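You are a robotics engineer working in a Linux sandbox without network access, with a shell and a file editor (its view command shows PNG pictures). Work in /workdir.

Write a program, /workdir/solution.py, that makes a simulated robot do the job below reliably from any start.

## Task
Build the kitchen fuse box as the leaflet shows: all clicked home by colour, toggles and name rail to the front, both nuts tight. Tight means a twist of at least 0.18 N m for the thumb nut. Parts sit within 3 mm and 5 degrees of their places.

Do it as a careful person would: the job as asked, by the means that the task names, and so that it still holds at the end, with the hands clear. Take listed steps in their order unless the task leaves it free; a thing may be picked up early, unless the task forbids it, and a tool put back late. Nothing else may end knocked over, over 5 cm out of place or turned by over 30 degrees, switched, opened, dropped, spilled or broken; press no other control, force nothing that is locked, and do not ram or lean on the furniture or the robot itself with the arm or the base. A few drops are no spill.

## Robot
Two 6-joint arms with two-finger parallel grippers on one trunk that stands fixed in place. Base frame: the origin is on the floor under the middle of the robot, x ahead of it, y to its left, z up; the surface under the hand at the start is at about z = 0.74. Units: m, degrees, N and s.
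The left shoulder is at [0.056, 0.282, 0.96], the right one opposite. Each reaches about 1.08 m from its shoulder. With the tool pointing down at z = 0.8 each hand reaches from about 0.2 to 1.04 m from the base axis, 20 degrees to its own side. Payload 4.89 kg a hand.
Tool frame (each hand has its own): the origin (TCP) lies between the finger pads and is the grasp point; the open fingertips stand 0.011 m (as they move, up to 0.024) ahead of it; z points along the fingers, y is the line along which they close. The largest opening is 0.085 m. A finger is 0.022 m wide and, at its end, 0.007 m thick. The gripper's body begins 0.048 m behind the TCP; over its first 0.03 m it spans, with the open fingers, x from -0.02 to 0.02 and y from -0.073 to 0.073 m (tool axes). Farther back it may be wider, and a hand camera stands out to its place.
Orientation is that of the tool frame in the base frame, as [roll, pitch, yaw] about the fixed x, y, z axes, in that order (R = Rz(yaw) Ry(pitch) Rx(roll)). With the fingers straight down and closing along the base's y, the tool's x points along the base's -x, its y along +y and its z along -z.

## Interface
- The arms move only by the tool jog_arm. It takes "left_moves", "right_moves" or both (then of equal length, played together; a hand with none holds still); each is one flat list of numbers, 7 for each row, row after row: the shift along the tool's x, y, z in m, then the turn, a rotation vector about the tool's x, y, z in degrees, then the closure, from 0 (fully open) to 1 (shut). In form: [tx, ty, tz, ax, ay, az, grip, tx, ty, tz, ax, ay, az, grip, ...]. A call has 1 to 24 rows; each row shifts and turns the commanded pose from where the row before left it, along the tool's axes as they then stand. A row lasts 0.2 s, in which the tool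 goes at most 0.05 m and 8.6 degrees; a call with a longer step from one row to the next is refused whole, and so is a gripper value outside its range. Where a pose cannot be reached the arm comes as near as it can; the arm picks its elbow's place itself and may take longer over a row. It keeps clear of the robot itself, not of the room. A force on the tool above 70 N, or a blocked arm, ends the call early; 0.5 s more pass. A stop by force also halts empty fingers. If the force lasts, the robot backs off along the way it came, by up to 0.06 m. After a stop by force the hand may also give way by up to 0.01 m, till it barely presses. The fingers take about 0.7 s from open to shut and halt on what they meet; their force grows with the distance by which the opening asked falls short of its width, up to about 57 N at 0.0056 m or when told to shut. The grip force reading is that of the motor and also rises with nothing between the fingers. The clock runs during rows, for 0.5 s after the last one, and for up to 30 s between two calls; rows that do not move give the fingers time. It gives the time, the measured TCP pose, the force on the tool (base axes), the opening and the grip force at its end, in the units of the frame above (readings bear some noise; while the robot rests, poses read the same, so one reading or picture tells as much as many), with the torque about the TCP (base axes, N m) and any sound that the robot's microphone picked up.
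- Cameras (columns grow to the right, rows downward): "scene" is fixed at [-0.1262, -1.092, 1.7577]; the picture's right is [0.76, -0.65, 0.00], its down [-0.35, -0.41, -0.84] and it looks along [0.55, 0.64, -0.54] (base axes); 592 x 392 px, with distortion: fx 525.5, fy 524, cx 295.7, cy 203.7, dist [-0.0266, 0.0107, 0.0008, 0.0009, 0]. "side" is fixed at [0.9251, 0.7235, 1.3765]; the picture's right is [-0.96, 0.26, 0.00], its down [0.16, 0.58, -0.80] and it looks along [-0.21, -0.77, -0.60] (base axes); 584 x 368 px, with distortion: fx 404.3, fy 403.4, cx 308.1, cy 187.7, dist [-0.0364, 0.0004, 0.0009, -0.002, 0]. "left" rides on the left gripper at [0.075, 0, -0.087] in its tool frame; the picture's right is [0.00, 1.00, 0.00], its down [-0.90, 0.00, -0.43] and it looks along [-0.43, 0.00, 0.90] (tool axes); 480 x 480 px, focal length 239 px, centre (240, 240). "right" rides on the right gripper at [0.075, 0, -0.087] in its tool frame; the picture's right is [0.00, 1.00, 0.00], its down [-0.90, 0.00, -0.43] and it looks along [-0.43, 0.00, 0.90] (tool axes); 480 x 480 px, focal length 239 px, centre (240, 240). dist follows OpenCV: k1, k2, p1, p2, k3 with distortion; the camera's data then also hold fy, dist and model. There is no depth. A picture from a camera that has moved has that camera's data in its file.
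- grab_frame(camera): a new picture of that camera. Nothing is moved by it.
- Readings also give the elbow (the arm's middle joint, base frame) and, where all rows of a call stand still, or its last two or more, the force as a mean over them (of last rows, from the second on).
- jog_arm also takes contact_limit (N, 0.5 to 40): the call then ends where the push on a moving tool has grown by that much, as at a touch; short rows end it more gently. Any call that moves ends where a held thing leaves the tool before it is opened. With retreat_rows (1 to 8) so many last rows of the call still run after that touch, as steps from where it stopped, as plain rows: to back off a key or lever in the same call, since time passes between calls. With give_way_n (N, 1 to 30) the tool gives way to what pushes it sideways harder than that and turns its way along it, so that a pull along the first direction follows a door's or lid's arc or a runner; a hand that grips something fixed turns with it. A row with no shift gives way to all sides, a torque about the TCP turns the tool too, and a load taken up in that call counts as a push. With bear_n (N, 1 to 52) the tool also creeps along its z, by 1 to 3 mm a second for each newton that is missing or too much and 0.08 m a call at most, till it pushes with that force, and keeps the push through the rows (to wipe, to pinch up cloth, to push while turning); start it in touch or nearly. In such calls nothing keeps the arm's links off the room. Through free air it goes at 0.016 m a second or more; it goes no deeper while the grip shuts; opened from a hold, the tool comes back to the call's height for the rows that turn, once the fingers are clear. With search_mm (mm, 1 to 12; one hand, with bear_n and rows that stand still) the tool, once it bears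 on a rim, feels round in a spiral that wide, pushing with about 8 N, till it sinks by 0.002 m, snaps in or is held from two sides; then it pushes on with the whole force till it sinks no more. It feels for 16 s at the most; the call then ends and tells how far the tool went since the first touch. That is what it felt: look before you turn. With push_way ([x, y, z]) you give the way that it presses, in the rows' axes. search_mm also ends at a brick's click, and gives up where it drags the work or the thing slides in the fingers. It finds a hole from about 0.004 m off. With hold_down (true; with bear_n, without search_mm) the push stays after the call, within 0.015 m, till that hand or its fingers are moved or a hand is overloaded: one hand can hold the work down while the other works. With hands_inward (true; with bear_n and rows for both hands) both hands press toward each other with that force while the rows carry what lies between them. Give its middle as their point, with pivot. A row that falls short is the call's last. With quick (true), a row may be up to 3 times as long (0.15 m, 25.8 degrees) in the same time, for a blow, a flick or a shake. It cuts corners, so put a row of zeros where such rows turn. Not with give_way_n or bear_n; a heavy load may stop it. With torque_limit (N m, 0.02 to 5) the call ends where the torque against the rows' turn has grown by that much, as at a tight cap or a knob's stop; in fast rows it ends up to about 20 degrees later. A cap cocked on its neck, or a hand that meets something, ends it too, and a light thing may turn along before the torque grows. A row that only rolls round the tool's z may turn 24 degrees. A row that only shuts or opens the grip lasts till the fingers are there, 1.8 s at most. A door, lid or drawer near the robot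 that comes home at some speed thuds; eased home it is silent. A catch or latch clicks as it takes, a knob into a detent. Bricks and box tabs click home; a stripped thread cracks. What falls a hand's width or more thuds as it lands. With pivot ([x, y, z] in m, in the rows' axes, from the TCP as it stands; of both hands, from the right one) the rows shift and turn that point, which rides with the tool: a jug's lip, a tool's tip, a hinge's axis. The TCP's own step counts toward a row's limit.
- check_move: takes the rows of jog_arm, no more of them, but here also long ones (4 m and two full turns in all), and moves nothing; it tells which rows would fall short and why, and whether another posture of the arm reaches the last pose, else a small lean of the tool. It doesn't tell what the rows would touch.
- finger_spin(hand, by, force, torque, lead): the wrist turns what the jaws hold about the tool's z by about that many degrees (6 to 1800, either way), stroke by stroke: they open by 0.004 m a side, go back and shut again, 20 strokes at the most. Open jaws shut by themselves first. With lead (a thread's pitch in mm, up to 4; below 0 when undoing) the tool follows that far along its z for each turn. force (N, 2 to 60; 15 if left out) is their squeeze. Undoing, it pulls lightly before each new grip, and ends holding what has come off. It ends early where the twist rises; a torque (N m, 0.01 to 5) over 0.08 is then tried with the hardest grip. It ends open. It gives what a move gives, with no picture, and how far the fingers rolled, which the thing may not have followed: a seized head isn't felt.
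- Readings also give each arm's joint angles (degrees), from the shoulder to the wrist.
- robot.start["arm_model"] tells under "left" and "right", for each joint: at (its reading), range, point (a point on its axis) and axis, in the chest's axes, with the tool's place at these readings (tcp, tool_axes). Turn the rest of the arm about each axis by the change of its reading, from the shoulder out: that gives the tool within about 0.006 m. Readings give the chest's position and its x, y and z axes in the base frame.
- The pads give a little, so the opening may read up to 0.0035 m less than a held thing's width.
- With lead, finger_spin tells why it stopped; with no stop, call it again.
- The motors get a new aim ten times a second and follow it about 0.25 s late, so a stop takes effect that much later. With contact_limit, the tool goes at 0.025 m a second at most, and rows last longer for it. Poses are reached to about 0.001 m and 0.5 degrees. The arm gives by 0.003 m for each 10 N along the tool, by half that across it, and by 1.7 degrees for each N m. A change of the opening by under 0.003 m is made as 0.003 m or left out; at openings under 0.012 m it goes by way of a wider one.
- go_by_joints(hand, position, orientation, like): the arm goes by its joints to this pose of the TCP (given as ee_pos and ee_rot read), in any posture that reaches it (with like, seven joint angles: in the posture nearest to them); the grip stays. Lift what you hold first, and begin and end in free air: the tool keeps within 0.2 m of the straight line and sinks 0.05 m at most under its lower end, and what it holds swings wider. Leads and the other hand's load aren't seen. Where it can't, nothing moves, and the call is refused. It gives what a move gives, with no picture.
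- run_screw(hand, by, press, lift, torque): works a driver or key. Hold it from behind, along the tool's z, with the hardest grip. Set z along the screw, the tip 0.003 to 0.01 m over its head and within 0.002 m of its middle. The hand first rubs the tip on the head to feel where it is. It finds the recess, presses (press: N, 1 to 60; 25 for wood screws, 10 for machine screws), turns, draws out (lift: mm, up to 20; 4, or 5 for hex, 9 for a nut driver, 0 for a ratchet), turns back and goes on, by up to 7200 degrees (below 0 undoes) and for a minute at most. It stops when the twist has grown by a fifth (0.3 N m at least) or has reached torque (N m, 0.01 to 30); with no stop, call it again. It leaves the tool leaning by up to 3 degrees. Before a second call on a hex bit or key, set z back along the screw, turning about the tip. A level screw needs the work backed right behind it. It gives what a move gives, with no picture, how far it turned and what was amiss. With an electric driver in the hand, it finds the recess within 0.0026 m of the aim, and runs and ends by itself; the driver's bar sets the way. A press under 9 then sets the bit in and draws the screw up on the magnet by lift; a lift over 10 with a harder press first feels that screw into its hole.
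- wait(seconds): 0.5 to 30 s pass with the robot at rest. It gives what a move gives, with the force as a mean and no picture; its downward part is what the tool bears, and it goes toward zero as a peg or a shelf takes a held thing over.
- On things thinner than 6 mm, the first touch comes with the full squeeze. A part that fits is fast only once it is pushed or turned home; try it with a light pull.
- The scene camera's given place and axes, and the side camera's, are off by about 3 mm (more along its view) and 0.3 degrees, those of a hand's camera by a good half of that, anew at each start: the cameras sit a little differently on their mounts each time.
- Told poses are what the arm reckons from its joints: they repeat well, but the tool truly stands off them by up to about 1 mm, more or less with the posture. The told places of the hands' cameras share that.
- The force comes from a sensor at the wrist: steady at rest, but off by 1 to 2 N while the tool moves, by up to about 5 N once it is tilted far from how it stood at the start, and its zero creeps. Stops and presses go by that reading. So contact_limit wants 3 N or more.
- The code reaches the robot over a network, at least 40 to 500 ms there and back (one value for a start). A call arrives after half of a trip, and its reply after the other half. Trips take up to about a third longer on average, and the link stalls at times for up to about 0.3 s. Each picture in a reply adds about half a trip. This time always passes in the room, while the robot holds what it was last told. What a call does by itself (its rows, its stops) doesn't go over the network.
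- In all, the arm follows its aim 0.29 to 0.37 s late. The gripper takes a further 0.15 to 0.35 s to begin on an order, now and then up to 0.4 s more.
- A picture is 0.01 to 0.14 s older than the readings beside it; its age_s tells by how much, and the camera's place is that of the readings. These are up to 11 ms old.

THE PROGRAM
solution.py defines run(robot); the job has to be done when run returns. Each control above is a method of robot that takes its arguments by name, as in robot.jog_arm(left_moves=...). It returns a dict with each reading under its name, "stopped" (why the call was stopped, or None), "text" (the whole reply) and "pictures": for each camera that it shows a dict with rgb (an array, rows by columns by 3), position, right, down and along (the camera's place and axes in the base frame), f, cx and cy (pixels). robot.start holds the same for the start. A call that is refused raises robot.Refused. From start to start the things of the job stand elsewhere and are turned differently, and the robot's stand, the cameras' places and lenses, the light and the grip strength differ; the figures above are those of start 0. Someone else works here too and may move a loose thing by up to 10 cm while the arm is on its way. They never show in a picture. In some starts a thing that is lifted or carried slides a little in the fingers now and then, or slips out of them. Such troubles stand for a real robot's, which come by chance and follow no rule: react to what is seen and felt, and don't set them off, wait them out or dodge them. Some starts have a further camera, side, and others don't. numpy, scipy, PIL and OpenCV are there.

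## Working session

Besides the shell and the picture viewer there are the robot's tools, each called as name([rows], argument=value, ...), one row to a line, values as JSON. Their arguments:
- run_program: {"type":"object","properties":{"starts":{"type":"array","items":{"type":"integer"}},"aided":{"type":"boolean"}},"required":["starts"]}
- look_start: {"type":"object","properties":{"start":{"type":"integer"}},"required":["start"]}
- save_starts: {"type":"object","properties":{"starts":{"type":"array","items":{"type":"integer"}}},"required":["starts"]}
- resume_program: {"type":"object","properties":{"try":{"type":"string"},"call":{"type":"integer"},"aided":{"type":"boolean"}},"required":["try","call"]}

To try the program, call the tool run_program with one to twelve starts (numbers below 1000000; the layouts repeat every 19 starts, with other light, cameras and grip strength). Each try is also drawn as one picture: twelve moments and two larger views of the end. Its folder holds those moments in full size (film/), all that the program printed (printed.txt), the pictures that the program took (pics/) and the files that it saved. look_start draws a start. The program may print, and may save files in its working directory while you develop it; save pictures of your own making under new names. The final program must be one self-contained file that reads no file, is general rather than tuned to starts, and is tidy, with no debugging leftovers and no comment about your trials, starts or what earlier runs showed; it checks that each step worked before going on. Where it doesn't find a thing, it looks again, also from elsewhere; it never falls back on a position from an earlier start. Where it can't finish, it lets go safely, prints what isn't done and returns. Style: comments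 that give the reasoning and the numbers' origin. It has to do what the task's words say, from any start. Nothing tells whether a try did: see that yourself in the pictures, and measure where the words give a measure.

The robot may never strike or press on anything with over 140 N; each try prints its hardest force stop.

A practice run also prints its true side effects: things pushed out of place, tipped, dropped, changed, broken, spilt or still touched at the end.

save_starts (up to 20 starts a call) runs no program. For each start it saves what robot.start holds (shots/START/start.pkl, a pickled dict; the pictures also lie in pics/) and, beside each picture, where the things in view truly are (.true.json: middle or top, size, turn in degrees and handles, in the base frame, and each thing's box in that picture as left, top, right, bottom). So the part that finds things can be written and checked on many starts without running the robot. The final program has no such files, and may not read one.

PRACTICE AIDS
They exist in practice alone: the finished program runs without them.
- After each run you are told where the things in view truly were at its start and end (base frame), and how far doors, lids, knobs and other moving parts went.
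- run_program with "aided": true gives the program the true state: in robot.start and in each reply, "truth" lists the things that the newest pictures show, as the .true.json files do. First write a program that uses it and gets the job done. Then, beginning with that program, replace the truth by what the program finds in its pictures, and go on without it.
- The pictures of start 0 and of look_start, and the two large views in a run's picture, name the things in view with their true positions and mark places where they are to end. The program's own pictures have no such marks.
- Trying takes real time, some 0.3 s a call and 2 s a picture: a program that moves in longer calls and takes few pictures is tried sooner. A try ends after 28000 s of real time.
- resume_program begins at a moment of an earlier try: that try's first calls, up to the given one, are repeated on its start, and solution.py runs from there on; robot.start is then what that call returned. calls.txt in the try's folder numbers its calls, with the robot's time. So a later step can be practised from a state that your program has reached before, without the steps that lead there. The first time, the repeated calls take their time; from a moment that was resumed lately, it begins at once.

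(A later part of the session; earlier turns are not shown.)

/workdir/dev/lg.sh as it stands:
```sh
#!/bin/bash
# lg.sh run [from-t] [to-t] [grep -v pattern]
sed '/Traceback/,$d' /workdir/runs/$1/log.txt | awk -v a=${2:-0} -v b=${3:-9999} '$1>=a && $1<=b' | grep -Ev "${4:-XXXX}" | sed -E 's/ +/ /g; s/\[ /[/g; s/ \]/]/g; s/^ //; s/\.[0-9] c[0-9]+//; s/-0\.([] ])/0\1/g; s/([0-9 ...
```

run_program(starts=[333,334,335,336,337,338,339,340,341,342,343,344], aided=true)

```text
start 333: the program ran to its end; ended at 328 s after 116 calls; force stops 0; side effects: none; picture: runs/022_start333/film.png
truly, at the start (base frame, m): fuse box cover middle [0.745, 0.327, 0.787], turned -90.0 degrees; earth leakage switch middle [0.602, -0.145, 0.769], turned 38.0 degrees; hob breaker middle [0.735, -0.28, 0.787], turned -90.0 degrees; appliance breaker middle [0.605, -0.22, 0.787], turned -90.0 degrees; appliance breaker middle [0.735, -0.14, 0.787], turned -90.0 degrees; socket breaker middle [0.605, -0.325, 0.787], turned -90.0 degrees; socket breaker middle [0.735, -0.21, 0.787], turned -90.0 degrees; light breaker middle [0.605, -0.272, 0.787], turned -90.0 degrees; neutral bar middle [0.832, -0.031, 0.758], turned 55.0 degrees; earth bar middle [0.83, 0.072, 0.758], turned -9.0 degrees; comb busbar middle [0.576, 0.365, 0.774], turned -90.0 degrees; thumb nut middle [0.555, 0.24, 0.758], turned -90.0 degrees; thumb nut middle [0.615, 0.24, 0.758], turned -90.0 degrees; fuse box base middle [0.655, 0.05, 0.8], turned -90.0 degrees; wiring board middle [0.685, 0.05, 0.756], turned -90.0 degrees
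truly, at the end (base frame, m): fuse box cover middle [0.655, 0.046, 0.814], turned -90.0 degrees; earth leakage switch middle [0.602, -0.145, 0.769], turned 38.0 degrees; hob breaker middle [0.735, -0.28, 0.787], turned -90.0 degrees; appliance breaker middle [0.605, -0.22, 0.787], turned -90.0 degrees; appliance breaker middle [0.735, -0.14, 0.787], turned -90.0 degrees; socket breaker middle [0.605, -0.325, 0.787], turned -90.0 degrees; socket breaker middle [0.735, -0.21, 0.787], turned -90.0 degrees; light breaker middle [0.605, -0.272, 0.787], turned -90.0 degrees; neutral bar middle [0.832, -0.032, 0.758], turned 55.0 degrees; earth bar middle [0.83, 0.071, 0.758], turned -9.0 degrees; comb busbar middle [0.576, 0.365, 0.774], turned -90.0 degrees; thumb nut middle [0.654, -0.052, 0.845], turned -116.0 degrees; thumb nut middle [0.655, 0.148, 0.845], turned -119.0 degrees
The fuse box is built.

start 334: the program ran to its end; ended at 446 s after 143 calls; force stops 0; side effects: none; picture: runs/022_start334/film.png
truly, at the start (base frame, m): fuse box cover middle [0.745, 0.327, 0.787], turned -90.0 degrees; earth leakage switch middle [0.506, -0.033, 0.767], turned 180.0 degrees; hob breaker middle [0.735, -0.28, 0.787], turned -90.0 degrees; appliance breaker middle [0.605, -0.22, 0.787], turned -90.0 degrees; appliance breaker middle [0.735, -0.14, 0.787], turned -90.0 degrees; socket breaker middle [0.605, -0.325, 0.787], turned -90.0 degrees; socket breaker middle [0.735, -0.21, 0.787], turned -90.0 degrees; light breaker middle [0.605, -0.272, 0.787], turned -90.0 degrees; neutral bar middle [0.824, 0.032, 0.758], turned 177.0 degrees; earth bar middle [0.835, 0.088, 0.758], turned 48.0 degrees; comb busbar middle [0.576, 0.365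, 0.774], turned -90.0 degrees; thumb nut middle [0.555, 0.24, 0.758], turned -90.0 degrees; thumb nut middle [0.615, 0.24, 0.758], turned -90.0 degrees; fuse box base middle [0.655, 0.05, 0.8], turned -90.0 degrees; wiring board middle [0.685, 0.05, 0.756], turned -90.0 degrees
truly, at the end (base frame, m): fuse box cover middle [0.656, 0.047, 0.814], turned -90.0 degrees; earth leakage switch middle [0.506, -0.033, 0.767], turned 180.0 degrees; hob breaker middle [0.735, -0.28, 0.787], turned -90.0 degrees; appliance breaker middle [0.605, -0.22, 0.787], turned -90.0 degrees; appliance breaker middle [0.735, -0.14, 0.787], turned -90.0 degrees; socket breaker middle [0.605, -0.325, 0.787], turned -90.0 degrees; socket breaker middle [0.735, -0.21, 0.787], turned -90.0 degrees; light breaker middle [0.605, -0.272, 0.787], turned -90.0 degrees; neutral bar middle [0.824, 0.032, 0.758], turned 177.0 degrees; earth bar middle [0.835, 0.088, 0.758], turned 48.0 degrees; comb busbar middle [0.576, 0.365, 0.774], turned -90.0 degrees; thumb nut middle [0.655, -0.051, 0.845], turned -99.0 degrees; thumb nut middle [0.655, 0.149, 0.845], turned -104.0 degrees
The fuse box is built.

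start 335: the program ran to its end; ended at 621 s after 228 calls; force stops 0; side effects: none; picture: runs/022_start335/film.png
truly, at the start (base frame, m): fuse box cover middle [0.895, 0.327, 0.787], turned -90.0 degrees; earth leakage switch middle [0.755, -0.15, 0.787], turned -90.0 degrees; hob breaker middle [0.885, -0.28, 0.787], turned -90.0 degrees; appliance breaker middle [0.755, -0.22, 0.787], turned -90.0 degrees; appliance breaker middle [0.885, -0.14, 0.787], turned -90.0 degrees; socket breaker middle [0.755, -0.325, 0.787], turned -90.0 degrees; socket breaker middle [0.885, -0.21, 0.787], turned -90.0 degrees; light breaker middle [0.755, -0.272, 0.787], turned -90.0 degrees; neutral bar middle [0.962, 0.016, 0.758], turned -176.0 degrees; earth bar middle [0.681, 0.134, 0.758], turned 71.0 degrees; comb busbar middle [0.726, 0.365, 0.774], turned -90.0 degrees; thumb nut middle [0.705, 0.24, 0.758], turned -90.0 degrees; thumb nut middle [0.776, 0.242, 0.758], turned -16.0 degrees; fuse box base middle [0.805, 0.05, 0.8], turned -90.0 degrees; wiring board middle [0.835, 0.05, 0.756], turned -90.0 degrees
truly, at the end (base frame, m): fuse box cover middle [0.804, 0.048, 0.814], turned -90.0 degrees; earth leakage switch middle [0.755, -0.15, 0.787], turned -90.0 degrees; hob breaker middle [0.885, -0.28, 0.787], turned -90.0 degrees; appliance breaker middle [0.755, -0.22, 0.787], turned -90.0 degrees; appliance breaker middle [0.885, -0.14, 0.787], turned -90.0 degrees; socket breaker middle [0.755, -0.325, 0.787], turned -90.0 degrees; socket breaker middle [0.885, -0.21, 0.787], turned -90.0 degrees; light breaker middle [0.755, -0.272, 0.787], turned -90.0 degrees; neutral bar middle [0.962, 0.016, 0.758], turned -176.0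 degrees; earth bar middle [0.681, 0.134, 0.758], turned 71.0 degrees; comb busbar middle [0.726, 0.365, 0.774], turned -90.0 degrees; thumb nut middle [0.806, 0.149, 0.845], turned -127.0 degrees; thumb nut middle [0.806, -0.051, 0.845], turned -51.0 degrees; fuse box base middle [0.806, 0.049, 0.8], turned -90.0 degrees; wiring board middle [0.835, 0.05, 0.756], turned -90.0 degrees; fuse box leaflet middle [1.138, 0.056, 0.873], turned -87.0 degrees
truly, parts that move: top wide island unit drawer slides from 0 (shut) to 475 (open) mm: 0 at the start, 0 to 0 on the way, 0 at the end
Trying again: the cover has left the fingers
Trying again: the cover has left the fingers
dev limit

start 336: the program ran to its end; ended at 188 s after 89 calls; force stops 3, the hardest at 105 N; side effects: none; picture: runs/022_start336/film.png
truly, at the start (base frame, m): fuse box cover middle [0.895, 0.277, 0.787], turned -90.0 degrees; earth leakage switch middle [0.755, -0.2, 0.787], turned -90.0 degrees; hob breaker middle [0.885, -0.33, 0.787], turned -90.0 degrees; appliance breaker middle [0.755, -0.27, 0.787], turned -90.0 degrees; appliance breaker middle [0.885, -0.19, 0.787], turned -90.0 degrees; socket breaker middle [0.755, -0.375, 0.787], turned -90.0 degrees; socket breaker middle [0.885, -0.26, 0.787], turned -90.0 degrees; light breaker middle [0.755, -0.322, 0.787], turned -90.0 degrees; neutral bar middle [0.957, -0.032, 0.758], turned 19.0 degrees; earth bar middle [0.952, 0.091, 0.758], turned 87.0 degrees; comb busbar middle [0.726, 0.315, 0.774], turned -90.0 degrees; thumb nut middle [0.705, 0.19, 0.758], turned -90.0 degrees; thumb nut middle [0.765, 0.174, 0.758], turned -74.0 degrees
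truly, at the end (base frame, m): fuse box cover middle [0.774, 0.07, 0.821], turned -72.0 degrees; earth leakage switch middle [0.755, -0.2, 0.787], turned -90.0 degrees; hob breaker middle [0.885, -0.33, 0.787], turned -90.0 degrees; appliance breaker middle [0.755, -0.27, 0.787], turned -90.0 degrees; appliance breaker middle [0.885, -0.19, 0.787], turned -90.0 degrees; socket breaker middle [0.755, -0.375, 0.787], turned -90.0 degrees; socket breaker middle [0.885, -0.26, 0.787], turned -90.0 degrees; light breaker middle [0.755, -0.322, 0.787], turned -90.0 degrees; neutral bar middle [0.957, -0.032, 0.758], turned 19.0 degrees; earth bar middle [0.952, 0.091, 0.758], turned 87.0 degrees; comb busbar middle [0.726, 0.315, 0.774], turned -90.0 degrees; thumb nut middle [0.703, 0.19, 0.758], turned -90.0 degrees; thumb nut middle [0.741, 0.164, 0.861], turned 76.0 degrees
Trying again: injected
Trying again: the box is not where it was
Not done: the thumb nut cannot be put down. Still to fit: earth bar, earth leakage switch, yellow breaker, blue breaker, blue breaker, grey breaker, grey breaker, red breaker, busbar, cover, thumb nut, thumb nut.

start 337: the program ran to its end; ended at 405 s after 116 calls; force stops 0; side effects: none; picture: runs/022_start337/film.png
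truly, at the start (base frame, m): fuse box cover middle [0.795, 0.327, 0.787], turned -90.0 degrees; earth leakage switch middle [0.879, -0.266, 0.769], turned -83.0 degrees; hob breaker middle [0.785, -0.28, 0.787], turned -90.0 degrees; appliance breaker middle [0.655, -0.22, 0.787], turned -90.0 degrees; appliance breaker middle [0.785, -0.14, 0.787], turned -90.0 degrees; socket breaker middle [0.655, -0.325, 0.787], turned -90.0 degrees; socket breaker middle [0.785, -0.21, 0.787], turned -90.0 degrees; light breaker middle [0.655, -0.272, 0.787], turned -90.0 degrees; neutral bar middle [0.867, -0.146, 0.758], turned 119.0 degrees; earth bar middle [0.838, 0.104, 0.758], turned -111.0 degrees; comb busbar middle [0.626, 0.365, 0.774], turned -90.0 degrees; thumb nut middle [0.605, 0.24, 0.758], turned -90.0 degrees; thumb nut middle [0.665, 0.24, 0.758], turned -90.0 degrees; fuse box base middle [0.705, 0.05, 0.8], turned -90.0 degrees; wiring board middle [0.735, 0.05, 0.756], turned -90.0 degrees
truly, at the end (base frame, m): fuse box cover middle [0.706, 0.05, 0.814], turned -90.0 degrees; earth leakage switch middle [0.879, -0.266, 0.769], turned -84.0 degrees; hob breaker middle [0.785, -0.28, 0.787], turned -90.0 degrees; appliance breaker middle [0.655, -0.22, 0.787], turned -90.0 degrees; appliance breaker middle [0.785, -0.14, 0.787], turned -90.0 degrees; socket breaker middle [0.655, -0.325, 0.787], turned -90.0 degrees; socket breaker middle [0.785, -0.21, 0.787], turned -90.0 degrees; light breaker middle [0.655, -0.272, 0.787], turned -90.0 degrees; neutral bar middle [0.867, -0.146, 0.758], turned 119.0 degrees; earth bar middle [0.838, 0.103, 0.758], turned -111.0 degrees; comb busbar middle [0.626, 0.365, 0.774], turned -90.0 degrees; thumb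 nut middle [0.704, -0.05, 0.845], turned -129.0 degrees; thumb nut middle [0.705, 0.15, 0.845], turned -95.0 degrees
The fuse box is built.

start 338: the program ran to its end; ended at 434 s after 142 calls; force stops 0; side effects: none; picture: runs/022_start338/film.png
truly, at the start (base frame, m): fuse box cover middle [0.895, 0.177, 0.787], turned -90.0 degrees; earth leakage switch middle [0.737, -0.318, 0.769], turned -117.0 degrees; hob breaker middle [0.885, -0.43, 0.787], turned -90.0 degrees; appliance breaker middle [0.755, -0.37, 0.787], turned -90.0 degrees; appliance breaker middle [0.885, -0.29, 0.787], turned -90.0 degrees; socket breaker middle [0.755, -0.475, 0.787], turned -90.0 degrees; socket breaker middle [0.885, -0.36, 0.787], turned -90.0 degrees; light breaker middle [0.755, -0.422, 0.787], turned -90.0 degrees; neutral bar middle [0.977, -0.261, 0.758], turned 101.0 degrees; earth bar middle [0.973, -0.047, 0.758], turned -12.0 degrees; comb busbar middle [0.726, 0.215, 0.774], turned -90.0 degrees; thumb nut middle [0.705, 0.09, 0.758], turned -90.0 degrees; thumb nut middle [0.763, 0.104, 0.758], turned 171.0 degrees
truly, at the end (base frame, m): fuse box cover middle [0.806, -0.104, 0.814], turned -90.0 degrees; earth leakage switch middle [0.737, -0.318, 0.769], turned -117.0 degrees; hob breaker middle [0.885, -0.43, 0.787], turned -90.0 degrees; appliance breaker middle [0.755, -0.37, 0.787], turned -90.0 degrees; appliance breaker middle [0.885, -0.29, 0.787], turned -90.0 degrees; socket breaker middle [0.755, -0.475, 0.787], turned -90.0 degrees; socket breaker middle [0.885, -0.36, 0.787], turned -90.0 degrees; light breaker middle [0.755, -0.422, 0.787], turned -90.0 degrees; neutral bar middle [0.977, -0.261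, 0.758], turned 101.0 degrees; earth bar middle [0.973, -0.047, 0.758], turned -12.0 degrees; comb busbar middle [0.726, 0.215, 0.774], turned -90.0 degrees; thumb nut middle [0.805, -0.203, 0.845], turned -111.0 degrees; thumb nut middle [0.805, -0.003, 0.845], turned 126.0 degrees
Trying again: injected
The fuse box is built.

start 339: the program ran to its end; ended at 364 s after 124 calls; force stops 0; side effects: none; picture: runs/022_start339/film.png
truly, at the start (base frame, m): fuse box cover middle [0.745, 0.227, 0.787], turned -90.0 degrees; earth leakage switch middle [0.513, 0.019, 0.769], turned -175.0 degrees; hob breaker middle [0.735, -0.38, 0.787], turned -90.0 degrees; appliance breaker middle [0.605, -0.32, 0.787], turned -90.0 degrees; appliance breaker middle [0.735, -0.24, 0.787], turned -90.0 degrees; socket breaker middle [0.605, -0.425, 0.787], turned -90.0 degrees; socket breaker middle [0.735, -0.31, 0.787], turned -90.0 degrees; light breaker middle [0.605, -0.372, 0.787], turned -90.0 degrees; neutral bar middle [0.785, -0.143, 0.758], turned -82.0 degrees; earth bar middle [0.816, -0.008, 0.758], turned -141.0 degrees; comb busbar middle [0.576, 0.265, 0.774], turned -90.0 degrees; thumb nut middle [0.555, 0.14, 0.758], turned -90.0 degrees; thumb nut middle [0.615, 0.14, 0.758], turned -90.0 degrees; fuse box base middle [0.655, -0.05, 0.8], turned -90.0 degrees; wiring board middle [0.685, -0.05, 0.756], turned -90.0 degrees
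truly, at the end (base frame, m): fuse box cover middle [0.655, -0.048, 0.814], turned -89.0 degrees; earth leakage switch middle [0.513, 0.019, 0.769], turned -175.0 degrees; hob breaker middle [0.735, -0.38, 0.787], turned -90.0 degrees; appliance breaker middle [0.605, -0.32, 0.787], turned -90.0 degrees; appliance breaker middle [0.735, -0.24, 0.787], turned -90.0 degrees; socket breaker middle [0.605, -0.425, 0.787], turned -90.0 degrees; socket breaker middle [0.735, -0.31, 0.787], turned -90.0 degrees; light breaker middle [0.605, -0.372, 0.787], turned -90.0 degrees; neutral bar middle [0.785, -0.143, 0.758], turned -82.0 degrees; earth bar middle [0.816, -0.008, 0.758], turned -141.0 degrees; comb busbar middle [0.576, 0.265, 0.774], turned -90.0 degrees; thumb nut middle [0.654, 0.051, 0.845], turned -97.0 degrees; thumb nut middle [0.655, -0.149, 0.845], turned -111.0 degrees
The fuse box is built.

start 340: the program ran to its end; ended at 370 s after 123 calls; force stops 0; side effects: none; picture: runs/022_start340/film.png
truly, at the start (base frame, m): fuse box cover middle [0.845, 0.277, 0.787], turned -90.0 degrees; earth leakage switch middle [0.664, -0.177, 0.769], turned 130.0 degrees; hob breaker middle [0.835, -0.33, 0.787], turned -90.0 degrees; appliance breaker middle [0.705, -0.27, 0.787], turned -90.0 degrees; appliance breaker middle [0.835, -0.19, 0.787], turned -90.0 degrees; socket breaker middle [0.705, -0.375, 0.787], turned -90.0 degrees; socket breaker middle [0.835, -0.26, 0.787], turned -90.0 degrees; light breaker middle [0.705, -0.322, 0.787], turned -90.0 degrees; neutral bar middle [0.921, -0.123, 0.758], turned 65.0 degrees; earth bar middle [0.952, 0.13, 0.758], turned -90.0 degrees; comb busbar middle [0.676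, 0.315, 0.774], turned -90.0 degrees; thumb nut middle [0.655, 0.19, 0.758], turned -90.0 degrees; thumb nut middle [0.715, 0.19, 0.758], turned -90.0 degrees; fuse box base middle [0.755, 0.0, 0.8], turned -90.0 degrees; wiring board middle [0.785, 0.0, 0.756], turned -90.0 degrees
truly, at the end (base frame, m): fuse box cover middle [0.757, 0.001, 0.814], turned -89.0 degrees; earth leakage switch middle [0.664, -0.177, 0.769], turned 132.0 degrees; hob breaker middle [0.835, -0.33, 0.787], turned -90.0 degrees; appliance breaker middle [0.705, -0.27, 0.787], turned -90.0 degrees; appliance breaker middle [0.835, -0.19, 0.787], turned -90.0 degrees; socket breaker middle [0.705, -0.375, 0.787], turned -90.0 degrees; socket breaker middle [0.835, -0.26, 0.787], turned -90.0 degrees; light breaker middle [0.705, -0.322, 0.787], turned -90.0 degrees; neutral bar middle [0.921, -0.123, 0.758], turned 65.0 degrees; earth bar middle [0.952, 0.13, 0.758], turned -90.0 degrees; comb busbar middle [0.676, 0.315, 0.774], turned -90.0 degrees; thumb nut middle [0.756, -0.1, 0.845], turned -66.0 degrees; thumb nut middle [0.756, 0.1, 0.845], turned -115.0 degrees
The fuse box is built.

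start 341: the program ran to its end; ended at 369 s after 119 calls; force stops 0; side effects: none; picture: runs/022_start341/film.png
truly, at the start (base frame, m): fuse box cover middle [0.945, 0.227, 0.787], turned -90.0 degrees; earth leakage switch middle [0.818, -0.25, 0.769], turned 176.0 degrees; hob breaker middle [0.935, -0.38, 0.787], turned -90.0 degrees; appliance breaker middle [0.805, -0.32, 0.787], turned -90.0 degrees; appliance breaker middle [0.935, -0.24, 0.787], turned -90.0 degrees; socket breaker middle [0.805, -0.425, 0.787], turned -90.0 degrees; socket breaker middle [0.935, -0.31, 0.787], turned -90.0 degrees; light breaker middle [0.805, -0.372, 0.787], turned -90.0 degrees; neutral bar middle [1.017, -0.064, 0.758], turned -172.0 degrees; earth bar middle [1.037, 0.027, 0.758], turned -82.0 degrees; comb busbar middle [0.776, 0.265, 0.774], turned -90.0 degrees; thumb nut middle [0.755, 0.14, 0.758], turned -90.0 degrees; thumb nut middle [0.829, 0.139, 0.758], turned 36.0 degrees
truly, at the end (base frame, m): fuse box cover middle [0.857, -0.049, 0.814], turned -90.0 degrees; earth leakage switch middle [0.818, -0.25, 0.769], turned 177.0 degrees; hob breaker middle [0.935, -0.38, 0.787], turned -90.0 degrees; appliance breaker middle [0.805, -0.32, 0.787], turned -90.0 degrees; appliance breaker middle [0.935, -0.24, 0.787], turned -90.0 degrees; socket breaker middle [0.805, -0.425, 0.787], turned -90.0 degrees; socket breaker middle [0.935, -0.31, 0.787], turned -90.0 degrees; light breaker middle [0.805, -0.372, 0.787], turned -90.0 degrees; neutral bar middle [1.017, -0.064, 0.758], turned -172.0 degrees; earth bar middle [1.037, 0.027, 0.758], turned -82.0 degrees; comb busbar middle [0.776, 0.265, 0.774], turned -90.0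 degrees; thumb nut middle [0.856, -0.15, 0.845], turned -125.0 degrees; thumb nut middle [0.855, 0.05, 0.845], turned -3.0 degrees
The fuse box is built.

start 342: the program ran to its end; ended at 363 s after 110 calls; force stops 0; side effects: none; picture: runs/022_start342/film.png
truly, at the start (base frame, m): fuse box cover middle [0.845, 0.277, 0.787], turned -90.0 degrees; earth leakage switch middle [0.646, -0.197, 0.769], turned -78.0 degrees; hob breaker middle [0.835, -0.33, 0.787], turned -90.0 degrees; appliance breaker middle [0.705, -0.27, 0.787], turned -90.0 degrees; appliance breaker middle [0.835, -0.19, 0.787], turned -90.0 degrees; socket breaker middle [0.705, -0.375, 0.787], turned -90.0 degrees; socket breaker middle [0.835, -0.26, 0.787], turned -90.0 degrees; light breaker middle [0.705, -0.322, 0.787], turned -90.0 degrees; neutral bar middle [0.918, -0.034, 0.758], turned -159.0 degrees; earth bar middle [0.895, 0.025, 0.758], turned 158.0 degrees; comb busbar middle [0.676, 0.315, 0.774], turned -90.0 degrees; thumb nut middle [0.655, 0.19, 0.758], turned -90.0 degrees; thumb nut middle [0.716, 0.209, 0.758], turned 97.0 degrees; fuse box base middle [0.755, 0.0, 0.8], turned -90.0 degrees; wiring board middle [0.785, 0.0, 0.756], turned -90.0 degrees
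truly, at the end (base frame, m): fuse box cover middle [0.755, -0.001, 0.814], turned -90.0 degrees; earth leakage switch middle [0.646, -0.197, 0.769], turned -83.0 degrees; hob breaker middle [0.835, -0.33, 0.787], turned -90.0 degrees; appliance breaker middle [0.705, -0.27, 0.787], turned -90.0 degrees; appliance breaker middle [0.835, -0.19, 0.787], turned -90.0 degrees; socket breaker middle [0.705, -0.375, 0.787], turned -90.0 degrees; socket breaker middle [0.835, -0.26, 0.787], turned -90.0 degrees; light breaker middle [0.705, -0.322, 0.787], turned -90.0 degrees; neutral bar middle [0.918, -0.034, 0.758], turned -159.0 degrees; earth bar middle [0.895, 0.025, 0.758], turned 158.0 degrees; comb busbar middle [0.676, 0.315, 0.774], turned -90.0 degrees; thumb nut middle [0.755, -0.1, 0.845], turned -99.0 degrees; thumb nut middle [0.754, 0.1, 0.845], turned 86.0 degrees
The fuse box is built.

start 343: the program ran to its end; ended at 461 s after 154 calls; force stops 0; side effects: none; picture: runs/022_start343/film.png
truly, at the start (base frame, m): fuse box cover middle [0.845, 0.327, 0.787], turned -90.0 degrees; earth leakage switch middle [0.685, -0.136, 0.769], turned -90.0 degrees; hob breaker middle [0.835, -0.28, 0.787], turned -90.0 degrees; appliance breaker middle [0.705, -0.22, 0.787], turned -90.0 degrees; appliance breaker middle [0.835, -0.14, 0.787], turned -90.0 degrees; socket breaker middle [0.705, -0.325, 0.787], turned -90.0 degrees; socket breaker middle [0.835, -0.21, 0.787], turned -90.0 degrees; light breaker middle [0.705, -0.272, 0.787], turned -90.0 degrees; neutral bar middle [0.899, -0.046, 0.758], turned -115.0 degrees; earth bar middle [0.948, 0.21, 0.758], turned 90.0 degrees; comb busbar middle [0.676, 0.365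, 0.774], turned -90.0 degrees; thumb nut middle [0.655, 0.24, 0.758], turned -90.0 degrees; thumb nut middle [0.734, 0.249, 0.758], turned -112.0 degrees; fuse box base middle [0.755, 0.05, 0.8], turned -90.0 degrees
truly, at the end (base frame, m): fuse box cover middle [0.757, 0.054, 0.814], turned -90.0 degrees; earth leakage switch middle [0.685, -0.136, 0.769], turned -92.0 degrees; hob breaker middle [0.835, -0.28, 0.787], turned -90.0 degrees; appliance breaker middle [0.705, -0.22, 0.787], turned -90.0 degrees; appliance breaker middle [0.835, -0.14, 0.787], turned -90.0 degrees; socket breaker middle [0.705, -0.325, 0.787], turned -90.0 degrees; socket breaker middle [0.835, -0.21, 0.787], turned -90.0 degrees; light breaker middle [0.705, -0.272, 0.787], turned -90.0 degrees; neutral bar middle [0.899, -0.046, 0.758], turned -115.0 degrees; earth bar middle [0.948, 0.21, 0.758], turned 90.0 degrees; comb busbar middle [0.676, 0.365, 0.774], turned -90.0 degrees; thumb nut middle [0.755, -0.047, 0.845], turned -91.0 degrees; thumb nut middle [0.755, 0.153, 0.845], turned -119.0 degrees
Trying again: injected
The fuse box is built.

start 344: the program ran to its end; ended at 370 s after 112 calls; force stops 0; side effects: none; picture: runs/022_start344/film.png
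truly, at the start (base frame, m): fuse box cover middle [0.745, 0.227, 0.787], turned -90.0 degrees; earth leakage switch middle [0.605, -0.25, 0.787], turned -90.0 degrees; hob breaker middle [0.735, -0.38, 0.787], turned -90.0 degrees; appliance breaker middle [0.605, -0.32, 0.787], turned -90.0 degrees; appliance breaker middle [0.735, -0.24, 0.787], turned -90.0 degrees; socket breaker middle [0.605, -0.425, 0.787], turned -90.0 degrees; socket breaker middle [0.735, -0.31, 0.787], turned -90.0 degrees; light breaker middle [0.605, -0.372, 0.787], turned -90.0 degrees; neutral bar middle [0.81, -0.11, 0.762], turned -96.0 degrees; earth bar middle [0.798, 0.071, 0.758], turned -13.0 degrees; comb busbar middle [0.576, 0.265, 0.774], turned -90.0 degrees; thumb nut middle [0.555, 0.14, 0.758], turned -90.0 degrees; thumb nut middle [0.615, 0.14, 0.758], turned -90.0 degrees; fuse box base middle [0.655, -0.05, 0.8], turned -90.0 degrees; wiring board middle [0.685, -0.05, 0.756], turned -90.0 degrees
truly, at the end (base frame, m): fuse box cover middle [0.655, -0.049, 0.814], turned -90.0 degrees; earth leakage switch middle [0.605, -0.25, 0.787], turned -90.0 degrees; hob breaker middle [0.735, -0.38, 0.787], turned -90.0 degrees; appliance breaker middle [0.605, -0.32, 0.787], turned -90.0 degrees; appliance breaker middle [0.735, -0.24, 0.787], turned -90.0 degrees; socket breaker middle [0.605, -0.425, 0.787], turned -90.0 degrees; socket breaker middle [0.735, -0.31, 0.787], turned -90.0 degrees; light breaker middle [0.605, -0.372, 0.787], turned -90.0 degrees; neutral bar middle [0.81, -0.11, 0.762], turned -96.0 degrees; earth bar middle [0.798, 0.071, 0.758], turned -13.0 degrees; comb busbar middle [0.576, 0.265, 0.774], turned -90.0 degrees; thumb nut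 middle [0.655, 0.051, 0.845], turned -96.0 degrees; thumb nut middle [0.655, -0.149, 0.845], turned -100.0 degrees
The fuse box is built.
```

```bash
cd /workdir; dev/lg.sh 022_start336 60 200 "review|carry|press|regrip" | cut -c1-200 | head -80
```

```text
61 gap 0.54
64 pic 10 left
64 cover [1.45 0.61 1.4] [0.07 0.06 0.2]
64 STEP thumb nut
64 plan thumb nut left seat (0, 0) cost 30 tests 2/264 room 6.0 6.0 zone 0 lean 0 0 w 27.0 43 37 tip [0 0 6.5]
68 pic 11 left
74 shut 25.9 [-0.02 0.3 -0.1]
79 pic 12 left true-est [-2.0 -0.68 0.5] tilt 0
79 box 0.52 0.4 [1.22 0.51 1.2] [-0.01 0.05 0.1]
79 held 0.56 other 0.56 moved [-0.74 0.0 -0.4] [-0.98 0.0 -0.1] [-0.0 -0.01 0]
83 pic 13 left true-est [-1.1 -1.36 0.3] tilt 0
83 box 0.51 0.4 [1.31 0.62 1.3] [0 0.06 0.1]
83 held 0.58 other 0.58 moved [-0.05 0 0] [-0.09 0 0.0] [-0.12 0 0]
89 contact [-0.18 0.01 9.9] [-0.02 0.9 -0.0]
93 led [-0.06 0.18 9.7]
98 STOP  2 (left hand): it sank and bears again, or is held from two sides
98 searched [-0.6 -0.73 5.6]
100 gap 5.6
100 SCREW t 1900
102 pic 14 left
102 centre 0.6 [1.2 0.7 -0.3] 5.96
103 true-est [-1.4 -1.35 0.6] tool-est [-1.6 -0.3 -17.9]
111 stroke 332.0 [-1.8 -2.4 2.5] [-0.2 -0.1 0.0] 
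122 stroke 332.0 [-0.9 -2 1.6] [-0.1 -0.04 0.0] 
131 stroke 331.7 [0.3 0.7 0.2] [-0.3 -0.02 0.0] 
131 TROUBLE injected
136 pic 15 left
138 pic 16 left
140 pic 17 left
142 pic 18 left
142 inspect [-97.8 -0.2] 4
142 box 0.73 0.8 [2.27 0.28 1.7] [0.0 -0.08 0.2]
142 found thumb nut 0.7 [-97.9 -0.1 96.4] up [0 0 1]
142 plan thumb nut left seat (0, 0) cost 33 tests 2/396 room 6.0 6.0 zone 0 lean 0 0 w 27.0 43 37 tip [0 0 6.5]
158 pic 19 left
165 shut 26.9 [-3.03 3.44 1.1]
173 pic 20 left true-est [4.8 -0.0 -1.4] tilt 8
173 box 0.13 0.5 [-1.45 1.5 -0.2] [0 0.01 0.4]
173 TROUBLE the box is not where it was
176 STOP  9 (left hand): the force on the tool passed its limit at 105 N (the readings are from after the stop)
178 STOP  4 (left hand): the force on the tool passed its limit at 103 N (the readings are from after the stop)
179 STOP  4 (left hand): the force on the tool passed its limit at 79 N (the readings are from after the stop)
```

```bash
cd /workdir; for s in 333 334 335 337 338 339 340 341 342 343 344; do echo "== $s"; awk '/STEP thumb/{n=1} n' runs/022_start$s/log.txt | grep -E "contact|led|searched|SCREW|centre|true-est \[.*tool-est|TROUBLE|STOP|stroke" | sed -E 's/ +/ /g; s/^ ?[0-9.]+ c[0-9]+ //' | python -c "
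import sys,re,numpy as np
o=''
for l in sys.stdin:
    a=[float(x) for x in re.findall(r'-?\d+\.?\d*',l)]; k=l.split()[0]
    if k=='contact': o+='\n c%.1f'%a[2]
    elif k=='led': o+=' L%.1f'%a[2]
    elif k=='searched': o+=' S'
    elif k=='SCREW': o+=' <'+l[6:].strip()+'>'
    elif k=='centre': o+=' C(%.2f; %.1f %.1f %.1f; g%.1f)'%tuple(a)
    elif k=='true-est': o+=' e(%.1f %.1f %.1f)'%tuple(a[:3])
    elif k=='stroke': o+=' %.0f%s'%(np.hypot(*a[1:3]),'!'*(a[0]<300))
    elif k=='STOP': o+=' tight' if 'twist' in l else ' STOP'
    else: o+=' '+l.strip()[:30]
print(o[1:])"; done
```

```text
== 333
 c9.1 L5.6 <X 1900> C(0.63; 3.5 -0.7 -2.1; g5.8) e(1.4 0.3 0.5) 6 6 3 3 3 3 SPIN {'hand': 'left', 'by': 54 tight
 c7.3 L7.7 <1900> C(0.43; 0.7 -1.0 -0.1; g6.4) e(-0.1 0.9 0.9) 1 1 0 0 1 1 SPIN {'hand': 'left', 'by': 54 tight
== 334
 c4.4 L4.4 <1900> C(0.76; -1.4 0.0 -1.0; g5.4) e(2.3 -0.1 -0.3) 4 3 3 4 0 1 SPIN {'hand': 'left', 'by': 54 tight
 c8.8 L5.1 <x 1900> C(0.40; -3.5 -1.3 0.5; g6.2) e(0.5 1.1 0.0) 1 0 1 1 STOP 1! SPIN {'hand': 'left', 'by': 54 C(0.47; -0.6 -0.6 0.3; g0.1) e(1.9 0.7 -0.0) SPIN {'hand': 'left', 'by': 54 tight
== 335
 c6.3 L6.3 <x 1900> C(0.63; -2.6 1.0 -0.1; g7.9) e(-0.1 -0.4 1.5) 1 1 1 1 1 1 SPIN {'hand': 'left', 'by': 54 tight
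 c9.9 L5.5 <s 1900> C(0.52; -0.1 1.0 -1.3; g6.8) e(0.4 -1.0 0.8) 2 3 SPIN {'hand': 'left', 'by': 54 C(0.48; 0.0 0.2 -0.1; g3.5) e(1.0 -0.5 0.5) 2 1 STOP 2! SPIN {'hand': 'left', 'by': 54 tight
== 337
 c5.3 L5.3 <s 1900> C(0.76; -0.3 0.2 -0.6; g6.0) e(1.5 -0.0 0.1) 4 4 SPIN {'hand': 'left', 'by': 54 C(0.53; -0.7 -0.6 0.3; g2.2) e(0.7 -0.9 -0.6) 2 0 STOP 1! SPIN {'hand': 'left', 'by': 54 tight
 c4.7 L4.7 <X 1900> C(0.34; 3.2 -0.7 -1.3; g4.0) e(1.3 0.5 -1.5) 3 3 3 3 3 4 SPIN {'hand': 'left', 'by': 54 tight
== 338
 c9.8 L5.4 <1900> C(0.54; 0.7 0.6 -0.3; g5.7) e(-0.6 -0.8 0.0) 4 3 1 1 1 1 SPIN {'hand': 'left', 'by': 54 tight
 c9.0 L5.2 <t 1900> C(0.41; -0.7 -0.2 0.4; g4.7) e(1.5 0.6 -1.4) 2 2 2 TROUBLE injected <0> C(0.64; 1.6 -1.8 1.1; g2.3) e(0.7 0.4 -0.9) SPIN {'hand': 'right', 'by': 5 C(0.43; -0.2 0.1 0.1; g0.6) e(1.8 0.7 -1.5) SPIN {'hand': 'right', 'by': 5 C(0.42; 0.5 0.1 0.3; g-0.3) e(1.3 0.6 -0.5) SPIN {'hand': 'right', 'by': 5 tight
== 339
 c9.7 L5.3 <X 1900> C(0.64; 3.7 0.5 -1.1; g4.5) e(1.9 -1.2 -1.1) 6 4 3 3 3 2 SPIN {'hand': 'right', 'by': 5 tight
 c9.7 L5.8 <1900> C(0.53; 0.7 0.6 -0.4; g6.1) e(0.9 -0.5 0.4) 1 2 1 1 1 1 SPIN {'hand': 'right', 'by': 5 tight
== 340
 c9.9 L5.9 <1900> C(0.73; 0.6 1.1 -0.4; g6.3) e(-1.3 -0.4 -0.0) 2 0 1 2 2 2 SPIN {'hand': 'left', 'by': 54 tight
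 c5.9 L8.2 <x 1900> C(0.48; -4.1 0.2 -0.1; g6.6) e(1.7 -0.5 0.3) 1 1 1 1 1 0 SPIN {'hand': 'left', 'by': 54 tight
== 341
 c10.4 L10.4 STOP S <x 1900> C(0.45; -4.0 -0.7 -0.2; g6.4) e(-0.7 0.8 0.7) 0 1 1 1 1 1 SPIN {'hand': 'left', 'by': 54 tight
 c5.3 L5.3 <s 1900> C(0.37; -0.2 -0.3 -0.6; g5.9) e(1.4 0.3 -0.0) 1 1 SPIN {'hand': 'right', 'by': 5 C(0.39; -0.1 -0.0 -0.4; g2.9) e(1.5 0.1 -0.0) 1 1 STOP 1! SPIN {'hand': 'right', 'by': 5 tight
== 342
 c9.4 L5.5 <x 1900> C(0.63; -3.0 0.1 0.7; g6.3) e(0.0 -0.6 0.6) 0 1 0 1 1 1 SPIN {'hand': 'left', 'by': 54 tight
 c5.9 L5.9 <s 1900> C(0.50; 0.5 0.3 0.5; g5.4) e(-0.7 -0.4 -0.9) 0 1 SPIN {'hand': 'left', 'by': 54 C(0.44; -0.5 -0.2 -0.3; g2.3) e(-0.3 0.4 -1.0) 1 1 STOP 1! SPIN {'hand': 'left', 'by': 54 tight
== 343
 c9.3 L4.5 <t 1900> C(0.77; -0.2 0.0 -0.4; g4.9) e(1.7 0.1 -0.7) 4 3 4 TROUBLE injected <0> C(0.62; 2.4 1.3 1.5; g2.1) e(-0.2 -0.6 -0.3) SPIN {'hand': 'left', 'by': 54 C(0.56; -0.1 -0.2 0.2; g0.4) e(-0.1 -0.3 -1.0) SPIN {'hand': 'left', 'by': 54 C(0.51; 0.5 -0.1 0.5; g-0.5) e(-0.6 -0.3 0.1) SPIN {'hand': 'left', 'by': 54 tight
 c5.5 L5.5 <1900> C(0.53; 0.4 -0.6 -0.1; g5.6) e(0.1 0.9 -0.8) 3 1 1 1 4 2 SPIN {'hand': 'left', 'by': 54 tight
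== 344
 c5.2 L5.2 <s 1900> C(0.78; -0.1 0.3 0.0; g5.2) e(0.5 -0.7 -0.2) 6 5 SPIN {'hand': 'right', 'by': 5 C(0.69; -0.6 -0.0 -0.0; g1.8) e(0.1 -0.6 -0.6) 2 1 STOP 0! SPIN {'hand': 'right', 'by': 5 tight
 c5.2 L5.2 <X 1900> C(0.76; 3.5 0.5 -1.4; g4.5) e(0.5 -0.9 -1.3) 4 3 5 3 5 0 SPIN {'hand': 'right', 'by': 5 tight
```

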